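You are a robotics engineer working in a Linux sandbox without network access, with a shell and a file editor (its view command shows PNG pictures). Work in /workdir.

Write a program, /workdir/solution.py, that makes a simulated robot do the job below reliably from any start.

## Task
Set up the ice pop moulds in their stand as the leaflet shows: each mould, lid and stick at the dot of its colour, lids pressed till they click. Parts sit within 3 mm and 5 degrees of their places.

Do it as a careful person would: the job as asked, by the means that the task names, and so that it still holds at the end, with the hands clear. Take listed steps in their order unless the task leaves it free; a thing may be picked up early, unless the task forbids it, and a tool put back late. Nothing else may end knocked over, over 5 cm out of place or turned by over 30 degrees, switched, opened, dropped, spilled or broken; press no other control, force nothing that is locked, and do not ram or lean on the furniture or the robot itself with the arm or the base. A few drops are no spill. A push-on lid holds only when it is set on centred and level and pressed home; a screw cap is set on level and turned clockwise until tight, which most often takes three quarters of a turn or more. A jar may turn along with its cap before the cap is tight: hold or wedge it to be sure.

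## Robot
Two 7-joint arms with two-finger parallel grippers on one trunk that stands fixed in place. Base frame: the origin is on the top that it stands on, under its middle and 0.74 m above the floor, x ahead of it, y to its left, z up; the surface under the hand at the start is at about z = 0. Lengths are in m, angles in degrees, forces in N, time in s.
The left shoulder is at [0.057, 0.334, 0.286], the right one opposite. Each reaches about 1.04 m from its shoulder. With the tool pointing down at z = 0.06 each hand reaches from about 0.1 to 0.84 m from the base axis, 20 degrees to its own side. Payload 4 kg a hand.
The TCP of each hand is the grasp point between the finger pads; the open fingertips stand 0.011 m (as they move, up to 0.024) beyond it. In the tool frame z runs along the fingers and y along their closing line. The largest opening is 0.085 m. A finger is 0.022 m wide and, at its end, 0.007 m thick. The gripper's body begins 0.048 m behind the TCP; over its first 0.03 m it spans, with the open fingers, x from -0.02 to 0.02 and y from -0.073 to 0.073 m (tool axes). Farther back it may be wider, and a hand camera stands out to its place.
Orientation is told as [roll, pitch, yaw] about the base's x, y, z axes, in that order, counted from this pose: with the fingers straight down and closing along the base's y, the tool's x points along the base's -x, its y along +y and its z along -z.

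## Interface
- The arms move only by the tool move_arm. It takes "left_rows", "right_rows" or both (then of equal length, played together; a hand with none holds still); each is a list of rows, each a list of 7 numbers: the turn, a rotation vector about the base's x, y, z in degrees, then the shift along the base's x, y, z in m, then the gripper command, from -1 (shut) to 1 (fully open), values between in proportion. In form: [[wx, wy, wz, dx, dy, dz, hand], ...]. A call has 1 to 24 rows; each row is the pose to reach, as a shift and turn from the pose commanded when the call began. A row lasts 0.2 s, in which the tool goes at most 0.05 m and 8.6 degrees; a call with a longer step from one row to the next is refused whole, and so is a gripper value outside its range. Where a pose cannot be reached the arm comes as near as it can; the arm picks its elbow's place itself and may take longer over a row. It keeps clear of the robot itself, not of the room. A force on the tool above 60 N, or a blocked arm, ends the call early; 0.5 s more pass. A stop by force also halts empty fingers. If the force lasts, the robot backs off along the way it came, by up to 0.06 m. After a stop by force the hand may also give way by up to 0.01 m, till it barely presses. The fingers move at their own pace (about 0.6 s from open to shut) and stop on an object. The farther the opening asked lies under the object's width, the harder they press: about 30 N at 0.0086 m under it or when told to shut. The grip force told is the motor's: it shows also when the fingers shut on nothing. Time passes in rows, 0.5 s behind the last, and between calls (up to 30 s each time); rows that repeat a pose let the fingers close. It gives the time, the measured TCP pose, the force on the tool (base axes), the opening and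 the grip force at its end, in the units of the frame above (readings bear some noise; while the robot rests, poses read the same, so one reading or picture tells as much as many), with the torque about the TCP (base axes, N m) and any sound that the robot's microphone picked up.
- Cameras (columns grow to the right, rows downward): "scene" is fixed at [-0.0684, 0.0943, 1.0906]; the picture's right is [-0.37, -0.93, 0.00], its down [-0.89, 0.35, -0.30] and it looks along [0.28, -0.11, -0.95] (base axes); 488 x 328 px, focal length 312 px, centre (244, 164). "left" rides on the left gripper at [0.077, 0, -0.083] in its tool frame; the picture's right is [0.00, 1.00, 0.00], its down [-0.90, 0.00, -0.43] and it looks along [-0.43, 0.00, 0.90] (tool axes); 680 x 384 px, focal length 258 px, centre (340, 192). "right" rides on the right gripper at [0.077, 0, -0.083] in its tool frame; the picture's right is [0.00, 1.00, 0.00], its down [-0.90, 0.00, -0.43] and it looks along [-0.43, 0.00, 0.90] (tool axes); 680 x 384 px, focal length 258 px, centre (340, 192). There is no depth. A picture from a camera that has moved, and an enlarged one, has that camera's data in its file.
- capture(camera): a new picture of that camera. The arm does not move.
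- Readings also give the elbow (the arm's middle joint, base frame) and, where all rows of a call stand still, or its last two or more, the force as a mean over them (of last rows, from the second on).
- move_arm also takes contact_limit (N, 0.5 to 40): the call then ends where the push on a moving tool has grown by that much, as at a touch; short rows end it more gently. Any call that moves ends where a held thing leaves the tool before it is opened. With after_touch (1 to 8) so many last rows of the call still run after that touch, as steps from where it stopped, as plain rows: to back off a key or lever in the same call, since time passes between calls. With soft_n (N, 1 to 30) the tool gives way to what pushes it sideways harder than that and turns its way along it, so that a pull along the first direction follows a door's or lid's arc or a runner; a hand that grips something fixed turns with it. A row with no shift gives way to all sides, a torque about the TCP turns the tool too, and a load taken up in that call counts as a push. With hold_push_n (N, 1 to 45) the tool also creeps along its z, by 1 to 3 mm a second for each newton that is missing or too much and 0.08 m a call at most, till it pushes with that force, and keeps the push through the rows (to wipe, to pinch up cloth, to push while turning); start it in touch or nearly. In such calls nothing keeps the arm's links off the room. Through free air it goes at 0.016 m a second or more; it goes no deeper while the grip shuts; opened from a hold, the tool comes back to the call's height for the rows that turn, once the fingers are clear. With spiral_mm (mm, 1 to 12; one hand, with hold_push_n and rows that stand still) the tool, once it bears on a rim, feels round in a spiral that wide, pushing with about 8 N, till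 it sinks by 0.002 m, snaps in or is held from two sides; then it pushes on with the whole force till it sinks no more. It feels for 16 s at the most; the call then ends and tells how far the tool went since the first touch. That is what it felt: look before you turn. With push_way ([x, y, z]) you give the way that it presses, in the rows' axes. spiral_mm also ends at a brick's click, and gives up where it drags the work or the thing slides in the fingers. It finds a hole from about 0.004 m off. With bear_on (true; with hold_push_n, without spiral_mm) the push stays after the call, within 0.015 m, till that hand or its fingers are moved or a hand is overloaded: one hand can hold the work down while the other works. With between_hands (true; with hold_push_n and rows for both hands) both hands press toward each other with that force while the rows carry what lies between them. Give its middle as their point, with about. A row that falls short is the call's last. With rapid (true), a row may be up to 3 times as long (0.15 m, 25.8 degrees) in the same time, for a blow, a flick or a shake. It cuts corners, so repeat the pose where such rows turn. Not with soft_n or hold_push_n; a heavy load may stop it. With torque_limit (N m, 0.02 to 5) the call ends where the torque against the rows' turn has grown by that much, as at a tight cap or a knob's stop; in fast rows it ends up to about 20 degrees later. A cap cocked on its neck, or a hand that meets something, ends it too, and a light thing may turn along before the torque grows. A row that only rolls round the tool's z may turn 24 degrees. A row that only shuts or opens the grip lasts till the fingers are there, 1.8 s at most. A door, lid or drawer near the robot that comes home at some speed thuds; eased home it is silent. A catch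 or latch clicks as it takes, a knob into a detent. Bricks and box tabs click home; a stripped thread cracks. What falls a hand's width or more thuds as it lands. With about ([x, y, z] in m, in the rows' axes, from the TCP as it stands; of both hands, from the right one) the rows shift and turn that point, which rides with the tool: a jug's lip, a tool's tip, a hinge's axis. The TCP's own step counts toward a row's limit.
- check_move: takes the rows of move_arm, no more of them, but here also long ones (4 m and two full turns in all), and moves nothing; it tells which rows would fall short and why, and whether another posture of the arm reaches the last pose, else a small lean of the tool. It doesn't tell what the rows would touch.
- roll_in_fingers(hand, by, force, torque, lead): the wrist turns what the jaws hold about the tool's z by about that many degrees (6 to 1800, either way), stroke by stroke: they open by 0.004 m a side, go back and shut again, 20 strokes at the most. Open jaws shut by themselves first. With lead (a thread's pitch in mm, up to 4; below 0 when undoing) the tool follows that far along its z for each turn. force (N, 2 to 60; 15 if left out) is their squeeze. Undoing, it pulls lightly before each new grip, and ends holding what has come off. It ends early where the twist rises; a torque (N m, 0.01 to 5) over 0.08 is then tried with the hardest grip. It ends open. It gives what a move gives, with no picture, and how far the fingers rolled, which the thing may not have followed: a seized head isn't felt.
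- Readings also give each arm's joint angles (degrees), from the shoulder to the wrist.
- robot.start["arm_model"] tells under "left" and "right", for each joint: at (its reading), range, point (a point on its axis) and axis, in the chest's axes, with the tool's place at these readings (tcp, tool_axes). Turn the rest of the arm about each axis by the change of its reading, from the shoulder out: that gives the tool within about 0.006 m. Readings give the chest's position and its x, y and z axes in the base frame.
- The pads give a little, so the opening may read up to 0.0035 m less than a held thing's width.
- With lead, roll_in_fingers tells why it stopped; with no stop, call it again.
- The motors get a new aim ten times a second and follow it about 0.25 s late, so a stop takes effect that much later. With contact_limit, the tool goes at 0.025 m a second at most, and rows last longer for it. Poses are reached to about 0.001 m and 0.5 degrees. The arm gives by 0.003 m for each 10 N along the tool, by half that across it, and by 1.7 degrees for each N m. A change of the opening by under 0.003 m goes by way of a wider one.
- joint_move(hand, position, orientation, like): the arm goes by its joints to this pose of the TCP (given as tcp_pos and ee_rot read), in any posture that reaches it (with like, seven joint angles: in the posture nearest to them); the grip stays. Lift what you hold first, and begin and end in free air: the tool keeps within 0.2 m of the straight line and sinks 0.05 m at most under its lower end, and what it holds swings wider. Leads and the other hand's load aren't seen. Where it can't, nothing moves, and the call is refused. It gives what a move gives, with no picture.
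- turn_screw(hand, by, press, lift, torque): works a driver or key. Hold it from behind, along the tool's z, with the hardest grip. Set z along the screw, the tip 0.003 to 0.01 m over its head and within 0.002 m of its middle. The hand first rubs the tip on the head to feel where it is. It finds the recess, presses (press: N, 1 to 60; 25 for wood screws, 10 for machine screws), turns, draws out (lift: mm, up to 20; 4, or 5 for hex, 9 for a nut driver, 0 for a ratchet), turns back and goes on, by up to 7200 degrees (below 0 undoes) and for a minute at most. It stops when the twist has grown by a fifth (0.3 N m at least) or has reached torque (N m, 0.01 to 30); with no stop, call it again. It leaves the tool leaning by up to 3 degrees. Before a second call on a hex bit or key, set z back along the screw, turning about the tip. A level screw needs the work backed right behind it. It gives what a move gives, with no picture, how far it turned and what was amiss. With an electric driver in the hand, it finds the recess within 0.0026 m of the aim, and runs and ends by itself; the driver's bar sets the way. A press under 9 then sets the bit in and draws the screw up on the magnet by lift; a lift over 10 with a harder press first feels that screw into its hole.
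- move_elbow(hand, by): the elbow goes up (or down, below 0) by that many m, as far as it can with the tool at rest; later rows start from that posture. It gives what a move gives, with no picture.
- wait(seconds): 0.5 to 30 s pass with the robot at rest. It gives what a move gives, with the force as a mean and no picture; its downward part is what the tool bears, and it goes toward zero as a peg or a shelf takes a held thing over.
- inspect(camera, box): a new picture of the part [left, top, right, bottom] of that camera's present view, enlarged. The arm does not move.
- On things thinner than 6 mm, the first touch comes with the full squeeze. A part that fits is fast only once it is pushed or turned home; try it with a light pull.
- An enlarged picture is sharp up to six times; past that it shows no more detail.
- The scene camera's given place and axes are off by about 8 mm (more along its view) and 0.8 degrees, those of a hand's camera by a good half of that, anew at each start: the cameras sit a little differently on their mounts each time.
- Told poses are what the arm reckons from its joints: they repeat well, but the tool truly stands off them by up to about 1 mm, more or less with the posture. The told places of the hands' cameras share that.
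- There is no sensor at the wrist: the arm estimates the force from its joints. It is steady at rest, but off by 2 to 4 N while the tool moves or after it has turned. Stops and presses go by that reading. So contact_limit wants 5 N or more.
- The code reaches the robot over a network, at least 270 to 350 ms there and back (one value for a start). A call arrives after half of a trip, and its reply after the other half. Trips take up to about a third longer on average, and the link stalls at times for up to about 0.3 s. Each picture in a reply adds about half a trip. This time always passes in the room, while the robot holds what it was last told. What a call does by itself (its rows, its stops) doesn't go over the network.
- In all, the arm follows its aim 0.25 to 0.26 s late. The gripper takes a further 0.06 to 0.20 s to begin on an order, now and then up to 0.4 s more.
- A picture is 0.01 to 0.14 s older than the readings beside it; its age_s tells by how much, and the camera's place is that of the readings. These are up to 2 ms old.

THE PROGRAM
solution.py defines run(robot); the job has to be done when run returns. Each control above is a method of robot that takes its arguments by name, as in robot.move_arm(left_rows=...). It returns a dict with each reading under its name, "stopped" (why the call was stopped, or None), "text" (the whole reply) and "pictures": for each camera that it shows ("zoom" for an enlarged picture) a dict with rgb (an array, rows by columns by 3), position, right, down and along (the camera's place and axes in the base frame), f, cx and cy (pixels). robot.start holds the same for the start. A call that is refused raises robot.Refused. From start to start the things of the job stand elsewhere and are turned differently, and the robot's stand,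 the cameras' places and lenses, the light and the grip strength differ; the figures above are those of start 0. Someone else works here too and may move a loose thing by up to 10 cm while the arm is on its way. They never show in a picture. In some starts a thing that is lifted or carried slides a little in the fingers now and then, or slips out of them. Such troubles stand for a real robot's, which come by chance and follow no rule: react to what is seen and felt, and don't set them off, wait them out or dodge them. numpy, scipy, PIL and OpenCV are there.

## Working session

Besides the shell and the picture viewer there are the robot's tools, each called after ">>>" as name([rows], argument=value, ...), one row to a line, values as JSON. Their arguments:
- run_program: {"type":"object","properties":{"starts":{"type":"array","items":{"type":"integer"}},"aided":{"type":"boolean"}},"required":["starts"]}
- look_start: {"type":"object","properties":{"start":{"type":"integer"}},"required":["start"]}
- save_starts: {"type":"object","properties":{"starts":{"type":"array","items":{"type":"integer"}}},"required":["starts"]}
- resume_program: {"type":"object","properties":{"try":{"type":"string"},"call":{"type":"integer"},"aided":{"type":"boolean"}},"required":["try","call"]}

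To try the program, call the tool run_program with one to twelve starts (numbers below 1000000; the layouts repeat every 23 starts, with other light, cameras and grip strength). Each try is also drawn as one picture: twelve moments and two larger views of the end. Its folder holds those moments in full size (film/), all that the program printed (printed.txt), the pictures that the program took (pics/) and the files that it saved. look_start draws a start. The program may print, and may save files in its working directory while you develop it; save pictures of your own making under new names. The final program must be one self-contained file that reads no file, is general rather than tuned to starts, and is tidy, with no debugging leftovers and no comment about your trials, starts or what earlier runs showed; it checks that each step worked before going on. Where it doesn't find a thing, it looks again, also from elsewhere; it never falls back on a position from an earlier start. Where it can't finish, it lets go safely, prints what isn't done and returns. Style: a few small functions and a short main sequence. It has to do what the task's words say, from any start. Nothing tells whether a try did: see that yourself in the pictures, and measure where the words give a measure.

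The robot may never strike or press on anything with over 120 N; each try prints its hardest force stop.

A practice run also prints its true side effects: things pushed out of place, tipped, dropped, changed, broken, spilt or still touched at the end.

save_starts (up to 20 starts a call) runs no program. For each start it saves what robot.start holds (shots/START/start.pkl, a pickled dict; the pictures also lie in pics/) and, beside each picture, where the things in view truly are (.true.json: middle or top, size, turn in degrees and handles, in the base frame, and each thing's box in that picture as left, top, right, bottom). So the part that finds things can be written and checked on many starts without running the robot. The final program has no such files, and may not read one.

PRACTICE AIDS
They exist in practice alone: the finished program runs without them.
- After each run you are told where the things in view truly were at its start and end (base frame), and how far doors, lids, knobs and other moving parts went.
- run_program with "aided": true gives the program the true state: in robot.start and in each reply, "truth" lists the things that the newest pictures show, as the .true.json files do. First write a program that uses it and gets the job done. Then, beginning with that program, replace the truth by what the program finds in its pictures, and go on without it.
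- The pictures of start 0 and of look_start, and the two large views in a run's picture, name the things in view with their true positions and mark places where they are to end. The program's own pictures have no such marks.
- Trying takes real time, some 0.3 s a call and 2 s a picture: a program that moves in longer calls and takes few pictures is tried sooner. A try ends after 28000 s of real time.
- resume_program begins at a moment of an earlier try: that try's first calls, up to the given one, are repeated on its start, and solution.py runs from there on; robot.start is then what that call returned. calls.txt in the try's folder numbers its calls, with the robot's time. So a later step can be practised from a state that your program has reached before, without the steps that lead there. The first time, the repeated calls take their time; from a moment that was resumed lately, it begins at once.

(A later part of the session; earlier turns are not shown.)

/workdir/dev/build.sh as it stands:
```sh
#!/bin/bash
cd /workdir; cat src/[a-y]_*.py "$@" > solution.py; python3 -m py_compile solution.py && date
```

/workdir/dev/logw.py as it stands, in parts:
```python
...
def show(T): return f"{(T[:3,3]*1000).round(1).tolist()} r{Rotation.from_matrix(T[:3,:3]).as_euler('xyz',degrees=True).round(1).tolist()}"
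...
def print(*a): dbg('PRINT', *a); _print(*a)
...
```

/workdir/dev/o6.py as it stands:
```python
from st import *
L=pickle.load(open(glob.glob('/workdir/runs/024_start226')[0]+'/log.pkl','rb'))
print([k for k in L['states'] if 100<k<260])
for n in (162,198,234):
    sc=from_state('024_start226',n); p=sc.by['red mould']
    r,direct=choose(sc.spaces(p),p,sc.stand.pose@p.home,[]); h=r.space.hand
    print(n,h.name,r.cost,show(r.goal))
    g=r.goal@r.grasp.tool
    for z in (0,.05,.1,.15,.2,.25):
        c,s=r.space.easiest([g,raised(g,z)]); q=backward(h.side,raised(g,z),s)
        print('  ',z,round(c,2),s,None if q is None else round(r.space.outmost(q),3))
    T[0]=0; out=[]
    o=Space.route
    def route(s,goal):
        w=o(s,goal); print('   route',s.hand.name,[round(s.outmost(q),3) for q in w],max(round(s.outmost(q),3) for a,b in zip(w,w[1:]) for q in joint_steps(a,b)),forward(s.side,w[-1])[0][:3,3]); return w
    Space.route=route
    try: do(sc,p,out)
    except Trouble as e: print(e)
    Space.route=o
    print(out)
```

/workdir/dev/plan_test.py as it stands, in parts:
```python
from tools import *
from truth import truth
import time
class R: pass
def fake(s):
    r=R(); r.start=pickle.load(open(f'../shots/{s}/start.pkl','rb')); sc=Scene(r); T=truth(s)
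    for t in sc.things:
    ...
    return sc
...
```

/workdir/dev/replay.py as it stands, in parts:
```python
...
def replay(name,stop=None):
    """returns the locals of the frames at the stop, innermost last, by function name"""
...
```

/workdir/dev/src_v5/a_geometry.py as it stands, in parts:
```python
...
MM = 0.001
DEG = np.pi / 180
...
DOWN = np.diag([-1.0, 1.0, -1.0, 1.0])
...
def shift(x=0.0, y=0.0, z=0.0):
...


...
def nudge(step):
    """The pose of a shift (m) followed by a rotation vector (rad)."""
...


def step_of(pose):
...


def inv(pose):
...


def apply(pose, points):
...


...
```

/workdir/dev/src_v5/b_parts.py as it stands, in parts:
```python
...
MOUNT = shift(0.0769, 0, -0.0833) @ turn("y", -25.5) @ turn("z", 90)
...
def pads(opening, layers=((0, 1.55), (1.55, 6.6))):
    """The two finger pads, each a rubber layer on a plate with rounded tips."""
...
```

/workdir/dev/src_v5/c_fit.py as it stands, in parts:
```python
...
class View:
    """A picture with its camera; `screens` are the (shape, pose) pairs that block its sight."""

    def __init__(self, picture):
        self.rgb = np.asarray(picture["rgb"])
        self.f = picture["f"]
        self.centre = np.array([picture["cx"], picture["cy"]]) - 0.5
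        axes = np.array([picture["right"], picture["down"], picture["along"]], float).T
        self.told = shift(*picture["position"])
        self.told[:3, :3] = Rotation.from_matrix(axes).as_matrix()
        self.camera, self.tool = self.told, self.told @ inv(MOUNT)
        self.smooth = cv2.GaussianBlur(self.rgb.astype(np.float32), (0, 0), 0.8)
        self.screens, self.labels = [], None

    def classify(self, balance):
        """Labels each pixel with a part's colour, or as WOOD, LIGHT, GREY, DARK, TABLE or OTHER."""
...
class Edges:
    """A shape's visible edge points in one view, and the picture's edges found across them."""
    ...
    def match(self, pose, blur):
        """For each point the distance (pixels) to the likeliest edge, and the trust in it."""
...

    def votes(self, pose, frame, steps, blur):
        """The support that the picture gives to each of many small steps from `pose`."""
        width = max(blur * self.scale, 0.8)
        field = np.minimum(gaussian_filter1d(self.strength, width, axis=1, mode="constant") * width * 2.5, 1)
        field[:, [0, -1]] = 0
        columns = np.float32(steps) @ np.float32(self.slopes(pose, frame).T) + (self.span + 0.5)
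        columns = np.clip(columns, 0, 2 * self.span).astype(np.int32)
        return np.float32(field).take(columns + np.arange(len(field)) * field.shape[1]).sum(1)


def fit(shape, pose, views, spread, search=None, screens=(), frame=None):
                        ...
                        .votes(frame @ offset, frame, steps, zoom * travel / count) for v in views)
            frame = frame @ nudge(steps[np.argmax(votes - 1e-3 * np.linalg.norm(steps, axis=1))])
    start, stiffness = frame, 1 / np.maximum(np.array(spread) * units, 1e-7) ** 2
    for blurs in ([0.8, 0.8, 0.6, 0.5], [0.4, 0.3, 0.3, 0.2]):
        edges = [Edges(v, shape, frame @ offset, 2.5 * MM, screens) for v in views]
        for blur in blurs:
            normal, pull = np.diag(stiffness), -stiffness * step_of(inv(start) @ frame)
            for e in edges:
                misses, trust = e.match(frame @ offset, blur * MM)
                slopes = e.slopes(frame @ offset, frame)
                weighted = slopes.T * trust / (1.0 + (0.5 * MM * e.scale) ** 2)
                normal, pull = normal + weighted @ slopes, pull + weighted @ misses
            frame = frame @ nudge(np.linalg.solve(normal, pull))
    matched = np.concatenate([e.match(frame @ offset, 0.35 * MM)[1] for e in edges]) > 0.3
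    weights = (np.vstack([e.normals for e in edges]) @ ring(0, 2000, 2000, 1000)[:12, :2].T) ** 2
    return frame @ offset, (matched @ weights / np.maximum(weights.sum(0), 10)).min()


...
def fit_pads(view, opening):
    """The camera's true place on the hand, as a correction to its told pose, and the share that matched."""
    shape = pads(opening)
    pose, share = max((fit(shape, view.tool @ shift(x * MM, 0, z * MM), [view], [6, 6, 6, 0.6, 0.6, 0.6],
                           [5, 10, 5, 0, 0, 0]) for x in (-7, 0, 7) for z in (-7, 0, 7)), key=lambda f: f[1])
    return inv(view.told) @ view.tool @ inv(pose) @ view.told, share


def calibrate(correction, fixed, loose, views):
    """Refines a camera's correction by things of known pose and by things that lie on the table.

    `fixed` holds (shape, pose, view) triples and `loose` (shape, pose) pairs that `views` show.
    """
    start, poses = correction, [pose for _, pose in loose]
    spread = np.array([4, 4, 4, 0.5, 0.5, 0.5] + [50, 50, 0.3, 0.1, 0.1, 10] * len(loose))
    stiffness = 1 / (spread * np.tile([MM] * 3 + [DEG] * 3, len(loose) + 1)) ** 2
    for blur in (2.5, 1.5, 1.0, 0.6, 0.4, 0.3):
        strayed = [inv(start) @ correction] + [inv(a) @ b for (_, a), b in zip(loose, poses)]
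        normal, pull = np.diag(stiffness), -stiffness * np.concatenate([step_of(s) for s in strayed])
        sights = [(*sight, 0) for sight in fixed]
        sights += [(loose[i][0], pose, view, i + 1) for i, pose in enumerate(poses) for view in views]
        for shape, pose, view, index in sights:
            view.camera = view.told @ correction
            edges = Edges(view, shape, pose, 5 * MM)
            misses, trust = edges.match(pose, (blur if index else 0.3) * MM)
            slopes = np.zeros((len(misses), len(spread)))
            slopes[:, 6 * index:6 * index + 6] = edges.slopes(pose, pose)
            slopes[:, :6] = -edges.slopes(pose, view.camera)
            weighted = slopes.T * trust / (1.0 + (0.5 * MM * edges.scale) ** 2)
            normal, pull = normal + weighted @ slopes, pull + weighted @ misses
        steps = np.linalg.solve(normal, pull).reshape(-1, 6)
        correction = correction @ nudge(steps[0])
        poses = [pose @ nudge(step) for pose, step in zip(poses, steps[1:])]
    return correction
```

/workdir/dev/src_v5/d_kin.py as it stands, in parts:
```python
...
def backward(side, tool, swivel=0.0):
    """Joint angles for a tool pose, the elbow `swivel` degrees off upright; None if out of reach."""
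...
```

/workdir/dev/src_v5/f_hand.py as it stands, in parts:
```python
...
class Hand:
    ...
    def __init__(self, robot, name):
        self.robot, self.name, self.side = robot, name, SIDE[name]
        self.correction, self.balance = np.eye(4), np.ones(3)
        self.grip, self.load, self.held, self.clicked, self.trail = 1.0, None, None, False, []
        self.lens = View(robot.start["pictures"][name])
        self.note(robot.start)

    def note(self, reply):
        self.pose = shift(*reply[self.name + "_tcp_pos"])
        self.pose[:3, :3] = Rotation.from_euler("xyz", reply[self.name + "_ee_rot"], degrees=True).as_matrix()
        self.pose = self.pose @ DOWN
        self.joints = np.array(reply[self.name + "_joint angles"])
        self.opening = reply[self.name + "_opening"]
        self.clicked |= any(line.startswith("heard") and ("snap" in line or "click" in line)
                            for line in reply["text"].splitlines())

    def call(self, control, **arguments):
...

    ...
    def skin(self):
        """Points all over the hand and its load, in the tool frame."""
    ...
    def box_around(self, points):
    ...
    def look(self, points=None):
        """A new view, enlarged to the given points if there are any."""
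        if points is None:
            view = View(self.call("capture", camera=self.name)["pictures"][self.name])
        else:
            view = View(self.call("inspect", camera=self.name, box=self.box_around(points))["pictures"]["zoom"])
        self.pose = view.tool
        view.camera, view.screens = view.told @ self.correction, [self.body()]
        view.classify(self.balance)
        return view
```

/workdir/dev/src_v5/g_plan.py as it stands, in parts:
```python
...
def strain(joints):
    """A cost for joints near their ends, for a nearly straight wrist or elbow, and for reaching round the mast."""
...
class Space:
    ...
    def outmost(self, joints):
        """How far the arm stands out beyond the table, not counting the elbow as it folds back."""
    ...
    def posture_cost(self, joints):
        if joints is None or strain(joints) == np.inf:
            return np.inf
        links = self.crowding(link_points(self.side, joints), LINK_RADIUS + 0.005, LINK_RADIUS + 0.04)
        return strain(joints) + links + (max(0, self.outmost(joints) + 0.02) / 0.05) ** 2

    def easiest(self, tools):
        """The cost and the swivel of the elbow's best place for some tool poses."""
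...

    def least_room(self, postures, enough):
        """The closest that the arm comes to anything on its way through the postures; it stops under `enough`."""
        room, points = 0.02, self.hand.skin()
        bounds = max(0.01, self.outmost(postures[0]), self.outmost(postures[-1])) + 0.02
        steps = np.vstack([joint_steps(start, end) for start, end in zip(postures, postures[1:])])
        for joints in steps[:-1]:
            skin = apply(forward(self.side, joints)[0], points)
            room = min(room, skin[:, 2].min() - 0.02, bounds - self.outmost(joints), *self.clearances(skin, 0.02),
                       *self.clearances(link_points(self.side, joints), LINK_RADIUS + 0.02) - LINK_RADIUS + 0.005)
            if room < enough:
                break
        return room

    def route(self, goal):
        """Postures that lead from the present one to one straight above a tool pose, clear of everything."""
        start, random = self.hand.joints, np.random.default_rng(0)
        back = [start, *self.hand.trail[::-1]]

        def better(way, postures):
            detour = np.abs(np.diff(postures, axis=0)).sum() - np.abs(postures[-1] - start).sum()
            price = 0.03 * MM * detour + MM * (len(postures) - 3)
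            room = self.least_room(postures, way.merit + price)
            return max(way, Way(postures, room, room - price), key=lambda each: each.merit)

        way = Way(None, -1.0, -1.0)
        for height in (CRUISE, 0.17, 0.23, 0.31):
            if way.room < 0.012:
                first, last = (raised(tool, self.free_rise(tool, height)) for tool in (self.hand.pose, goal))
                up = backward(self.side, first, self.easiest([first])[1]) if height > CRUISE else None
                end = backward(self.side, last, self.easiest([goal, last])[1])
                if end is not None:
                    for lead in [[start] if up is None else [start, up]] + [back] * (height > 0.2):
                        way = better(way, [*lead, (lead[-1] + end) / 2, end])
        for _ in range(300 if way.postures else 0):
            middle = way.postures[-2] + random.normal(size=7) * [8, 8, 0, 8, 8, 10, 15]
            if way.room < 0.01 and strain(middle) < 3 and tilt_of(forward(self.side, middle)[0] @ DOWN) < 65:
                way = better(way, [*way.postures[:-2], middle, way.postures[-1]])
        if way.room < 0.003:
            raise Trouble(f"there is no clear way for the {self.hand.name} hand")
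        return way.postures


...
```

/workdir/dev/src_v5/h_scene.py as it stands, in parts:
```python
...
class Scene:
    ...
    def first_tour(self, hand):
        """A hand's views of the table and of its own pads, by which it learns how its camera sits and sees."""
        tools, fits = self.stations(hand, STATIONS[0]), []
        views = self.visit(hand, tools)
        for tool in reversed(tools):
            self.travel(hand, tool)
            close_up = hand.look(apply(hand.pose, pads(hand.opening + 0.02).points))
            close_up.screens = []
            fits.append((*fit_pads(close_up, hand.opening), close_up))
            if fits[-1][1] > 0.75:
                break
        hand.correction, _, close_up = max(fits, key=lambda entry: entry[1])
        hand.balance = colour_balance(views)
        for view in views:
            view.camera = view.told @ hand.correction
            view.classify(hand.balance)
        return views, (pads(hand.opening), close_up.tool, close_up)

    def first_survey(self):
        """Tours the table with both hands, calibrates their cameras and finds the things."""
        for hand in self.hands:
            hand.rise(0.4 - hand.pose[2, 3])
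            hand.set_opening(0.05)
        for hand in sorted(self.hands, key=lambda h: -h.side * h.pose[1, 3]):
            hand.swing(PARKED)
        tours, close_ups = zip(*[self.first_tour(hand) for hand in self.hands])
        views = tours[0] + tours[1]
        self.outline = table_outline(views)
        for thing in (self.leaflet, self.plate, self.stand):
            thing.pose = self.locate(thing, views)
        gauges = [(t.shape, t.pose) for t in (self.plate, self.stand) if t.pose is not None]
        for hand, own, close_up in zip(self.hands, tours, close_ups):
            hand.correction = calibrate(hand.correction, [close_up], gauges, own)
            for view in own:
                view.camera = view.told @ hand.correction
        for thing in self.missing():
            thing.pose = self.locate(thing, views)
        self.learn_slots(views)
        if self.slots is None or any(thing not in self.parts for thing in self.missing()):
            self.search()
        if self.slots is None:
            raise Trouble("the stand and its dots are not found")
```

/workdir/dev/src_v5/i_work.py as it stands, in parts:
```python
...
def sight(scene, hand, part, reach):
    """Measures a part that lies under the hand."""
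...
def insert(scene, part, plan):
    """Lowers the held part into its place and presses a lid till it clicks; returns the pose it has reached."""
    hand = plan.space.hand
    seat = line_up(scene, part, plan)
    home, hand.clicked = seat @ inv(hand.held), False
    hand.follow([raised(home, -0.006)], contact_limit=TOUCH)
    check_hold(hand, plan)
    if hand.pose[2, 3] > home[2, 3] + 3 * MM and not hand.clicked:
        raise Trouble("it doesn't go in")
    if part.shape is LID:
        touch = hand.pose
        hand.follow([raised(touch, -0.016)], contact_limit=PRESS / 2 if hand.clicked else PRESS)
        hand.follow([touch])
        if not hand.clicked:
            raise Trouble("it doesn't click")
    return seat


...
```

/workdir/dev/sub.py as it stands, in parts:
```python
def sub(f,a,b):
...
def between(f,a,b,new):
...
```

```bash
cd /workdir/dev && python3 - <<'E'
from sub import *
sub('c_fit.py','''    """A picture with its camera; `screens` are the (shape, pose) pairs that block its sight."""

    def __init__(self, picture):
''','''    """A picture from a hand's camera whose given place in the tool frame is `mount`.

    `nominal` is the camera's pose by design, `camera` its pose as calibrated, and `screens` are the (shape, pose)
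    pairs that block its sight.
    """

    def __init__(self, picture, mount=MOUNT[:3, 3]):
''')
sub('c_fit.py','''        self.told = shift(*picture["position"])
        self.told[:3, :3] = Rotation.from_matrix(axes).as_matrix()
        self.camera, self.tool = self.told, self.told @ inv(MOUNT)
''','''        given = shift(*picture["position"])
        given[:3, :3] = Rotation.from_matrix(axes).as_matrix() @ MOUNT[:3, :3].T
        self.tool = given @ shift(*-mount)
        self.camera = self.nominal = self.tool @ MOUNT
''')
sub('c_fit.py','as a correction to its told pose','as a correction to its nominal pose')
sub('c_fit.py','inv(view.told) @ view.tool @ inv(pose) @ view.told','inv(MOUNT) @ inv(pose) @ view.nominal')
sub('c_fit.py','''    def votes(self, pose''','''    def equations(self, pose, slopes, blur):
        """The normal equations for a step, of the given `slopes`, that brings the points onto their edges."""
        misses, trust = self.match(pose, blur)
        weighted = slopes.T * trust / (1.0 + (0.5 * MM * self.scale) ** 2)
        return weighted @ slopes, weighted @ misses

    def votes(self, pose''')
sub('c_fit.py','''                misses, trust = e.match(frame @ offset, blur * MM)
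                slopes = e.slopes(frame @ offset, frame)
                weighted = slopes.T * trust / (1.0 + (0.5 * MM * e.scale) ** 2)
                normal, pull = normal + weighted @ slopes, pull + weighted @ misses
''','''                left, right = e.equations(frame @ offset, e.slopes(frame @ offset, frame), blur * MM)
                normal, pull = normal + left, pull + right
''')
between('c_fit.py','def calibrate(',None,'''def calibrate(correction, close_up, opening, gauges, views):
    """Refines a camera's correction, as found from a close-up of its pads, by things that lie on the table.

    `gauges` holds the (shape, pose) pairs of things that the views show.
    """
    start, poses = correction, [pose for _, pose in gauges]
    spread = np.array([4, 4, 4, 0.5, 0.5, 0.5] + [50, 50, 1.5, 0.1, 0.1, 10] * len(gauges))
    stiffness = np.diag(1 / (spread * np.tile([MM] * 3 + [DEG] * 3, len(gauges) + 1)) ** 2)
    close_up.camera = close_up.nominal @ correction
    edges = Edges(close_up, pads(opening), close_up.tool, 5 * MM)
    stiffness[:6, :6] += edges.equations(close_up.tool, edges.slopes(close_up.tool, close_up.camera), 0.3 * MM)[0]
    for blur in (2.5, 1.5, 1.0, 0.6, 0.4, 0.3):
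        strayed = [inv(start) @ correction] + [inv(a) @ b for (_, a), b in zip(gauges, poses)]
        normal, pull = stiffness, -stiffness @ np.concatenate([step_of(s) for s in strayed])
        for (index, pose), view in itertools.product(enumerate(poses), views):
            view.camera = view.nominal @ correction
            edges = Edges(view, gauges[index][0], pose, 5 * MM)
            slopes = np.zeros((len(edges.points), len(spread)))
            slopes[:, 6 * index + 6:6 * index + 12] = edges.slopes(pose, pose)
            slopes[:, :6] = -edges.slopes(pose, view.camera)
            left, right = edges.equations(pose, slopes, blur * MM)
            normal, pull = normal + left, pull + right
        steps = np.linalg.solve(normal, pull).reshape(-1, 6)
        correction = correction @ nudge(steps[0])
        poses = [pose @ nudge(step) for pose, step in zip(poses, steps[1:])]
    return correction
''')
sub('f_hand.py','''        self.correction, self.balance = np.eye(4), np.ones(3)
''','''        self.correction, self.balance, self.mounts = np.eye(4), np.ones(3), []
''')
sub('f_hand.py','''        self.pose = self.pose @ DOWN
''','''        self.pose = self.reading = self.pose @ DOWN
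''')
sub('f_hand.py','''            view = View(self.call("capture", camera=self.name)["pictures"][self.name])
        else:
            view = View(self.call("inspect", camera=self.name, box=self.box_around(points))["pictures"]["zoom"])
        self.pose = view.tool
        view.camera, view.screens = view.told @ self.correction''','''            picture = self.call("capture", camera=self.name)["pictures"][self.name]
        else:
            picture = self.call("inspect", camera=self.name, box=self.box_around(points))["pictures"]["zoom"]
        self.mounts.append(apply(inv(self.reading), np.array(picture["position"])))
        view = View(picture, np.median(self.mounts, axis=0))
        self.pose = view.tool
        view.camera, view.screens = view.nominal @ self.correction''')
sub('h_scene.py','''            view.camera = view.told @ hand.correction
            view.classify(hand.balance)
        return views, (pads(hand.opening), close_up.tool, close_up)
''','''            view.camera = view.nominal @ hand.correction
            view.classify(hand.balance)
        return views, close_up
''')
sub('h_scene.py','''calibrate(hand.correction, [close_up], gauges, own)
            for view in own:
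                view.camera = view.told @ hand.correction''','''calibrate(hand.correction, close_up, hand.opening, gauges, own)
            for view in own:
                view.camera = view.nominal @ hand.correction''')
sub('i_work.py','home[2, 3] + 3 * MM and not hand.clicked','home[2, 3] + min(part.kind.depth / 2, 5 * MM) and not hand.clicked')
# room
sub('g_plan.py','''        return strain(joints) + links + (max(0, self.outmost(joints) + 0.02) / 0.05) ** 2
''','''        return strain(joints) + links + np.interp(self.outmost(joints), [-0.02, 0, 0.02, 0.2], [0, 0.2, 0.7, 120])
''')
sub('g_plan.py','''    def least_room(self, postures, enough):
        """The closest that the arm comes to anything on its way through the postures; it stops under `enough`."""
        room, points = 0.02, self.hand.skin()
        bounds = max(0.01, self.outmost(postures[0]), self.outmost(postures[-1])) + 0.02
''','''    def least_room(self, postures, bounds, enough):
        """The closest that the arm comes to anything, or to `bounds` beyond the table; it stops under `enough`."""
        room, points = 0.02, self.hand.skin()
''')
sub('g_plan.py','''        back = [start, *self.hand.trail[::-1]]
''','''        back, arrival = [start, *self.hand.trail[::-1]], backward(self.side, goal, self.easiest([goal])[1])
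        bounds = 0.02 + max(0.01, *(self.outmost(joints) for joints in (start, arrival) if joints is not None))
''')
sub('g_plan.py','self.least_room(postures, way.merit + price)','self.least_room(postures, bounds, way.merit + price)')
E
grep -n "told" ../src/*.py; grep -ln "\.told" *.py; sed -i 's/\.told/.nominal/g' ov.py pd.py; python3 o6.py 2>&1 | sed 's/np.float64//g' | grep -vE "^   0"
```

```text
cal2.py
cal3.py
cal4.py
f2.py
f3.py
f4.py
f5.py
ov.py
pd.py
r3.py
t1.py
t2.py
t3.py
t5.py
[104, 115, 131, 148, 162, 182, 198, 234, 252]
162 right 7.594664470112722 [340.31 389.87   1.  ] rot [ 0.    0.   95.65]
   route right [(0.019), (-0.047), (-0.198)] 0.009 [0.3296 0.1576 0.1447]
   route right [(-0.197), (-0.176), (-0.223), (-0.257)] -0.176 [0.3414 0.3789 0.2572]
   route right [(-0.281), (-0.271), (-0.068), (0.019)] 0.019 [ 0.3451 -0.4064  0.7222]
   route left [(-0.104), (-0.114), (-0.255)] -0.104 [0.3409 0.3842 0.1488]
   route left [(-0.193), (-0.167), (-0.141)] -0.141 [0.2044 0.2794 0.2228]
['8R0', '3']
198 right 6.811641654100872 [ 506.58 -162.09    1.  ] rot [  0.     0.   140.98]
   route right [(0.019), (0.019), (-0.063), (-0.259)] 0.019 [0.3474 0.3172 0.19  ]
   route right [(-0.267), (-0.258), (-0.108), (0.026)] 0.026 [ 0.5151 -0.169   0.2572]
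   route right [(0.034), (-0.056), (-0.113)] 0.017 [ 0.5066 -0.1621  0.1463]
   route right [(-0.101), (-0.158), (-0.176)] -0.107 [0.2036 0.2851 0.2203]
['7R0', '2']
234 right 6.8098606352523126 [ 506.58 -162.09    1.  ] rot [  0.     0.   140.98]
   route right [(0.019), (0.019), (-0.063), (-0.26)] 0.019 [0.3476 0.3191 0.1899]
   route right [(-0.268), (-0.258), (-0.1), (0.026)] 0.026 [ 0.5151 -0.169   0.2572]
   route right [(0.034), (-0.056), (-0.113)] 0.017 [ 0.5066 -0.1621  0.1463]
   route right [(-0.101), (-0.187), (-0.176)] -0.108 [0.2018 0.2856 0.2203]
['7R0', '2']
```

```bash
cd /workdir/dev && timeout 570 python3 dry.py "list(range(23))" 2>&1 | cut -c1-170
```

```text
0 [4, 4, 4, 4] 370 4.7 1 1 1 1 2 1 3 1 1 0 0 0 0 0 0
1 [4, 4, 4, 4] 389 6.6 1 1 2 2 2 4 3 2 3 1 0 0 0 0 0
2 [4, 4, 4, 4] 351 4.3 1 1 2 1 3 1 2 4 1 0 0 0 0 0 0
3 [4, 4, 4, 4] 379 8.4 1 1 2 2 3 2 3 2 2 1 1 1 1 1 1
4 [4, 4, 4, 4] 362 4.3 1 1 2 1 4 2 3 1 2 1 0 0 0 0 0
5 [4, 4, 4, 4] 340 7.6 2 2 4 1 3 1 2 4 1 0 0 0 1 1 1
6 [4, 4, 4, 4] 355 4.6 1 1 1 1 1 2 3 1 3 0 0 0 0 0 0
7 [4, 4, 4, 4] 361 11.8 1 1 4 2 2 2 3 1 1 0 0 1 0 1 1
8 [4, 4, 4, 4] 391 8.5 1 1 2 1 2 2 1 9R38 1 4 0 0 0 0 0 0
9 [4, 4, 4, 4] 364 10.2 1 1 2 2 2 1 2 4 2 1 0 0 0 0 0
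10 [4, 4, 4, 4] 359 5.5 1 3 2 2 3 1 3 3 2 2 2 1 1 1 1
11 [4, 4, 4, 4] 366 6.0 1 1 1 1 2 1 3 2 5 1 0 0 0 0 0
12 [4, 4, 4, 4] 359 6.0 1 2 3 1 1 2 2 1 3 0 0 0 1 1 1
13 [4, 4, 4, 4] 367 9.6 1 1 3 1 3 1 2 2 1 1 1 1 0 0 0
14 [4, 4, 4, 4] 353 4.6 1 1 2 1 1 2 3 3 3 0 0 0 0 0 0
15 [4, 4, 4, 4] 440 12.3 1 1 2 2 1 1 5 1 3 3 2 3 1 2 1
16 [4, 4, 4, 4] 375 11.7 1 1 3 2 2 1 4 6 2 0 0 0 0 0 0
17 [4, 4, 4, 4] 348 5.2 1 1 2 1 2 2 2 1 1 0 0 0 0 0 0
18 [4, 4, 4, 4] 355 6.3 1 1 2 1 2 1 2 2 1 0 0 0 0 0 0
19 [4, 4, 4, 4] 379 13.6 1 2 2 1 1 1 3 2 2 2 2 1 1 1 1
20 [4, 4, 4, 4] 364 9.1 2 1 2 1 3 1 2 2 2 1 0 0 0 0 0
21 [4, 4, 4, 4] 354 8.0 1 1 2 1 2 2 4 1 1 0 0 0 0 0 0
22 [4, 4, 4, 4] 355 7.3 1 1 4 1 2 1 1 1 2 2 1 1 1 0 0
```

```bash
cd /workdir/dev && cat > cal5.py <<'E'
from replay import *
for name in sys.argv[1:]:
    fr=replay(name,37); sc=fr['run']['scene']
    print(name,[(show(h.correction),((np.median(h.mounts,0)-MOUNT[:3,3])*1e3).round(1)) for h in sc.hands]); print('   ',[(t.name,(t.pose[:2,3]*1e3).round(1).tolist()) for t in sc.things[1:7]])
E
python3 cal5.py 024_start231 022_start202 024_start230; cd .. && dev/build.sh dev/logw.py && awk 'length>120' src/*.py
```

```text
stopped 33 Done('33 inspect')
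024_start231 [('[-0.05 -2.86 -6.93] rot [ 0.39 -0.09  0.08]', array([-0.7,  0. , -0. ])), ('[0. 0. 0.] rot [0. 0. 0.]', array([-1.9,  0.3,  4. ]))]
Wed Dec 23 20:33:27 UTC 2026Traceback (most recent call last):
  File "/workdir/dev/cal5.py", line 4, in <module>
    print(name,[(show(h.correction),((np.median(h.mounts,0)-MOUNT[:3,3])*1e3).round(1)) for h in sc.hands]); print('   ',[(t.name,(t.pose[:2,3]*1e3).round(1).tolist()) for t in sc.things[1:7]])
                                                                                                                                   ~~~~~~^^^^^^
TypeError: 'NoneType' object is not subscriptable
```

```bash
cd /workdir/dev && python3 cal5.py 022_start202 024_start230 024_start229 2>&1 | cut -c1-300
```

```text
stopped 37 Done('37 move_arm')
022_start202 [('[ 1.25 -3.96  0.57] rot [ 0.39  0.01 -0.16]', array([ 0.5, -0.4,  0. ])), ('[0.25 5.57 2.12] rot [ 0.15  0.13 -0.26]', array([ 2.3, -0.2,  1. ]))]
    [('plate', [392.3, -123.3]), ('stand', [270.1, -143.7]), ('block', [412.7, -453.9]), ('red mould', [245.5, 68.8]), ('orange mould', [83.3, 45.1]), ('yellow mould', [462.1, 155.8])]
stopped 37 Done('37 move_arm')
024_start230 [('[ 2.    5.18 -6.51] rot [0.01 0.07 0.21]', array([ 0.6,  0.1, -0.3])), ('[-2.7   0.23 10.5 ] rot [-0.15 -0.53 -0.08]', array([-0.4, -0.3, -0.1]))]
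    [('plate', [396.5, -110.7]), ('stand', [278.2, -103.8]), ('block', [458.6, -456.6]), ('red mould', [348.4, 110.3]), ('orange mould', [267.2, 163.8]), ('yellow mould', [347.7, 281.0])]
stopped 37 Done('37 joint_move')
024_start229 [('[ 0.11  1.11 12.16] rot [ 0.17 -0.15  0.19]', array([-0.8,  0.2, -0.3])), ('[3.16 1.88 7.4 ] rot [-0.15  0.02  0.11]', array([0. , 0.2, 0. ]))]
    [('plate', [392.5, 36.3]), ('stand', [220.6, 84.5]), ('block', [409.4, -261.6]), ('red mould', [299.8, 309.4]), ('orange mould', [113.2, 233.3]), ('yellow mould', [376.8, 451.1])]
```

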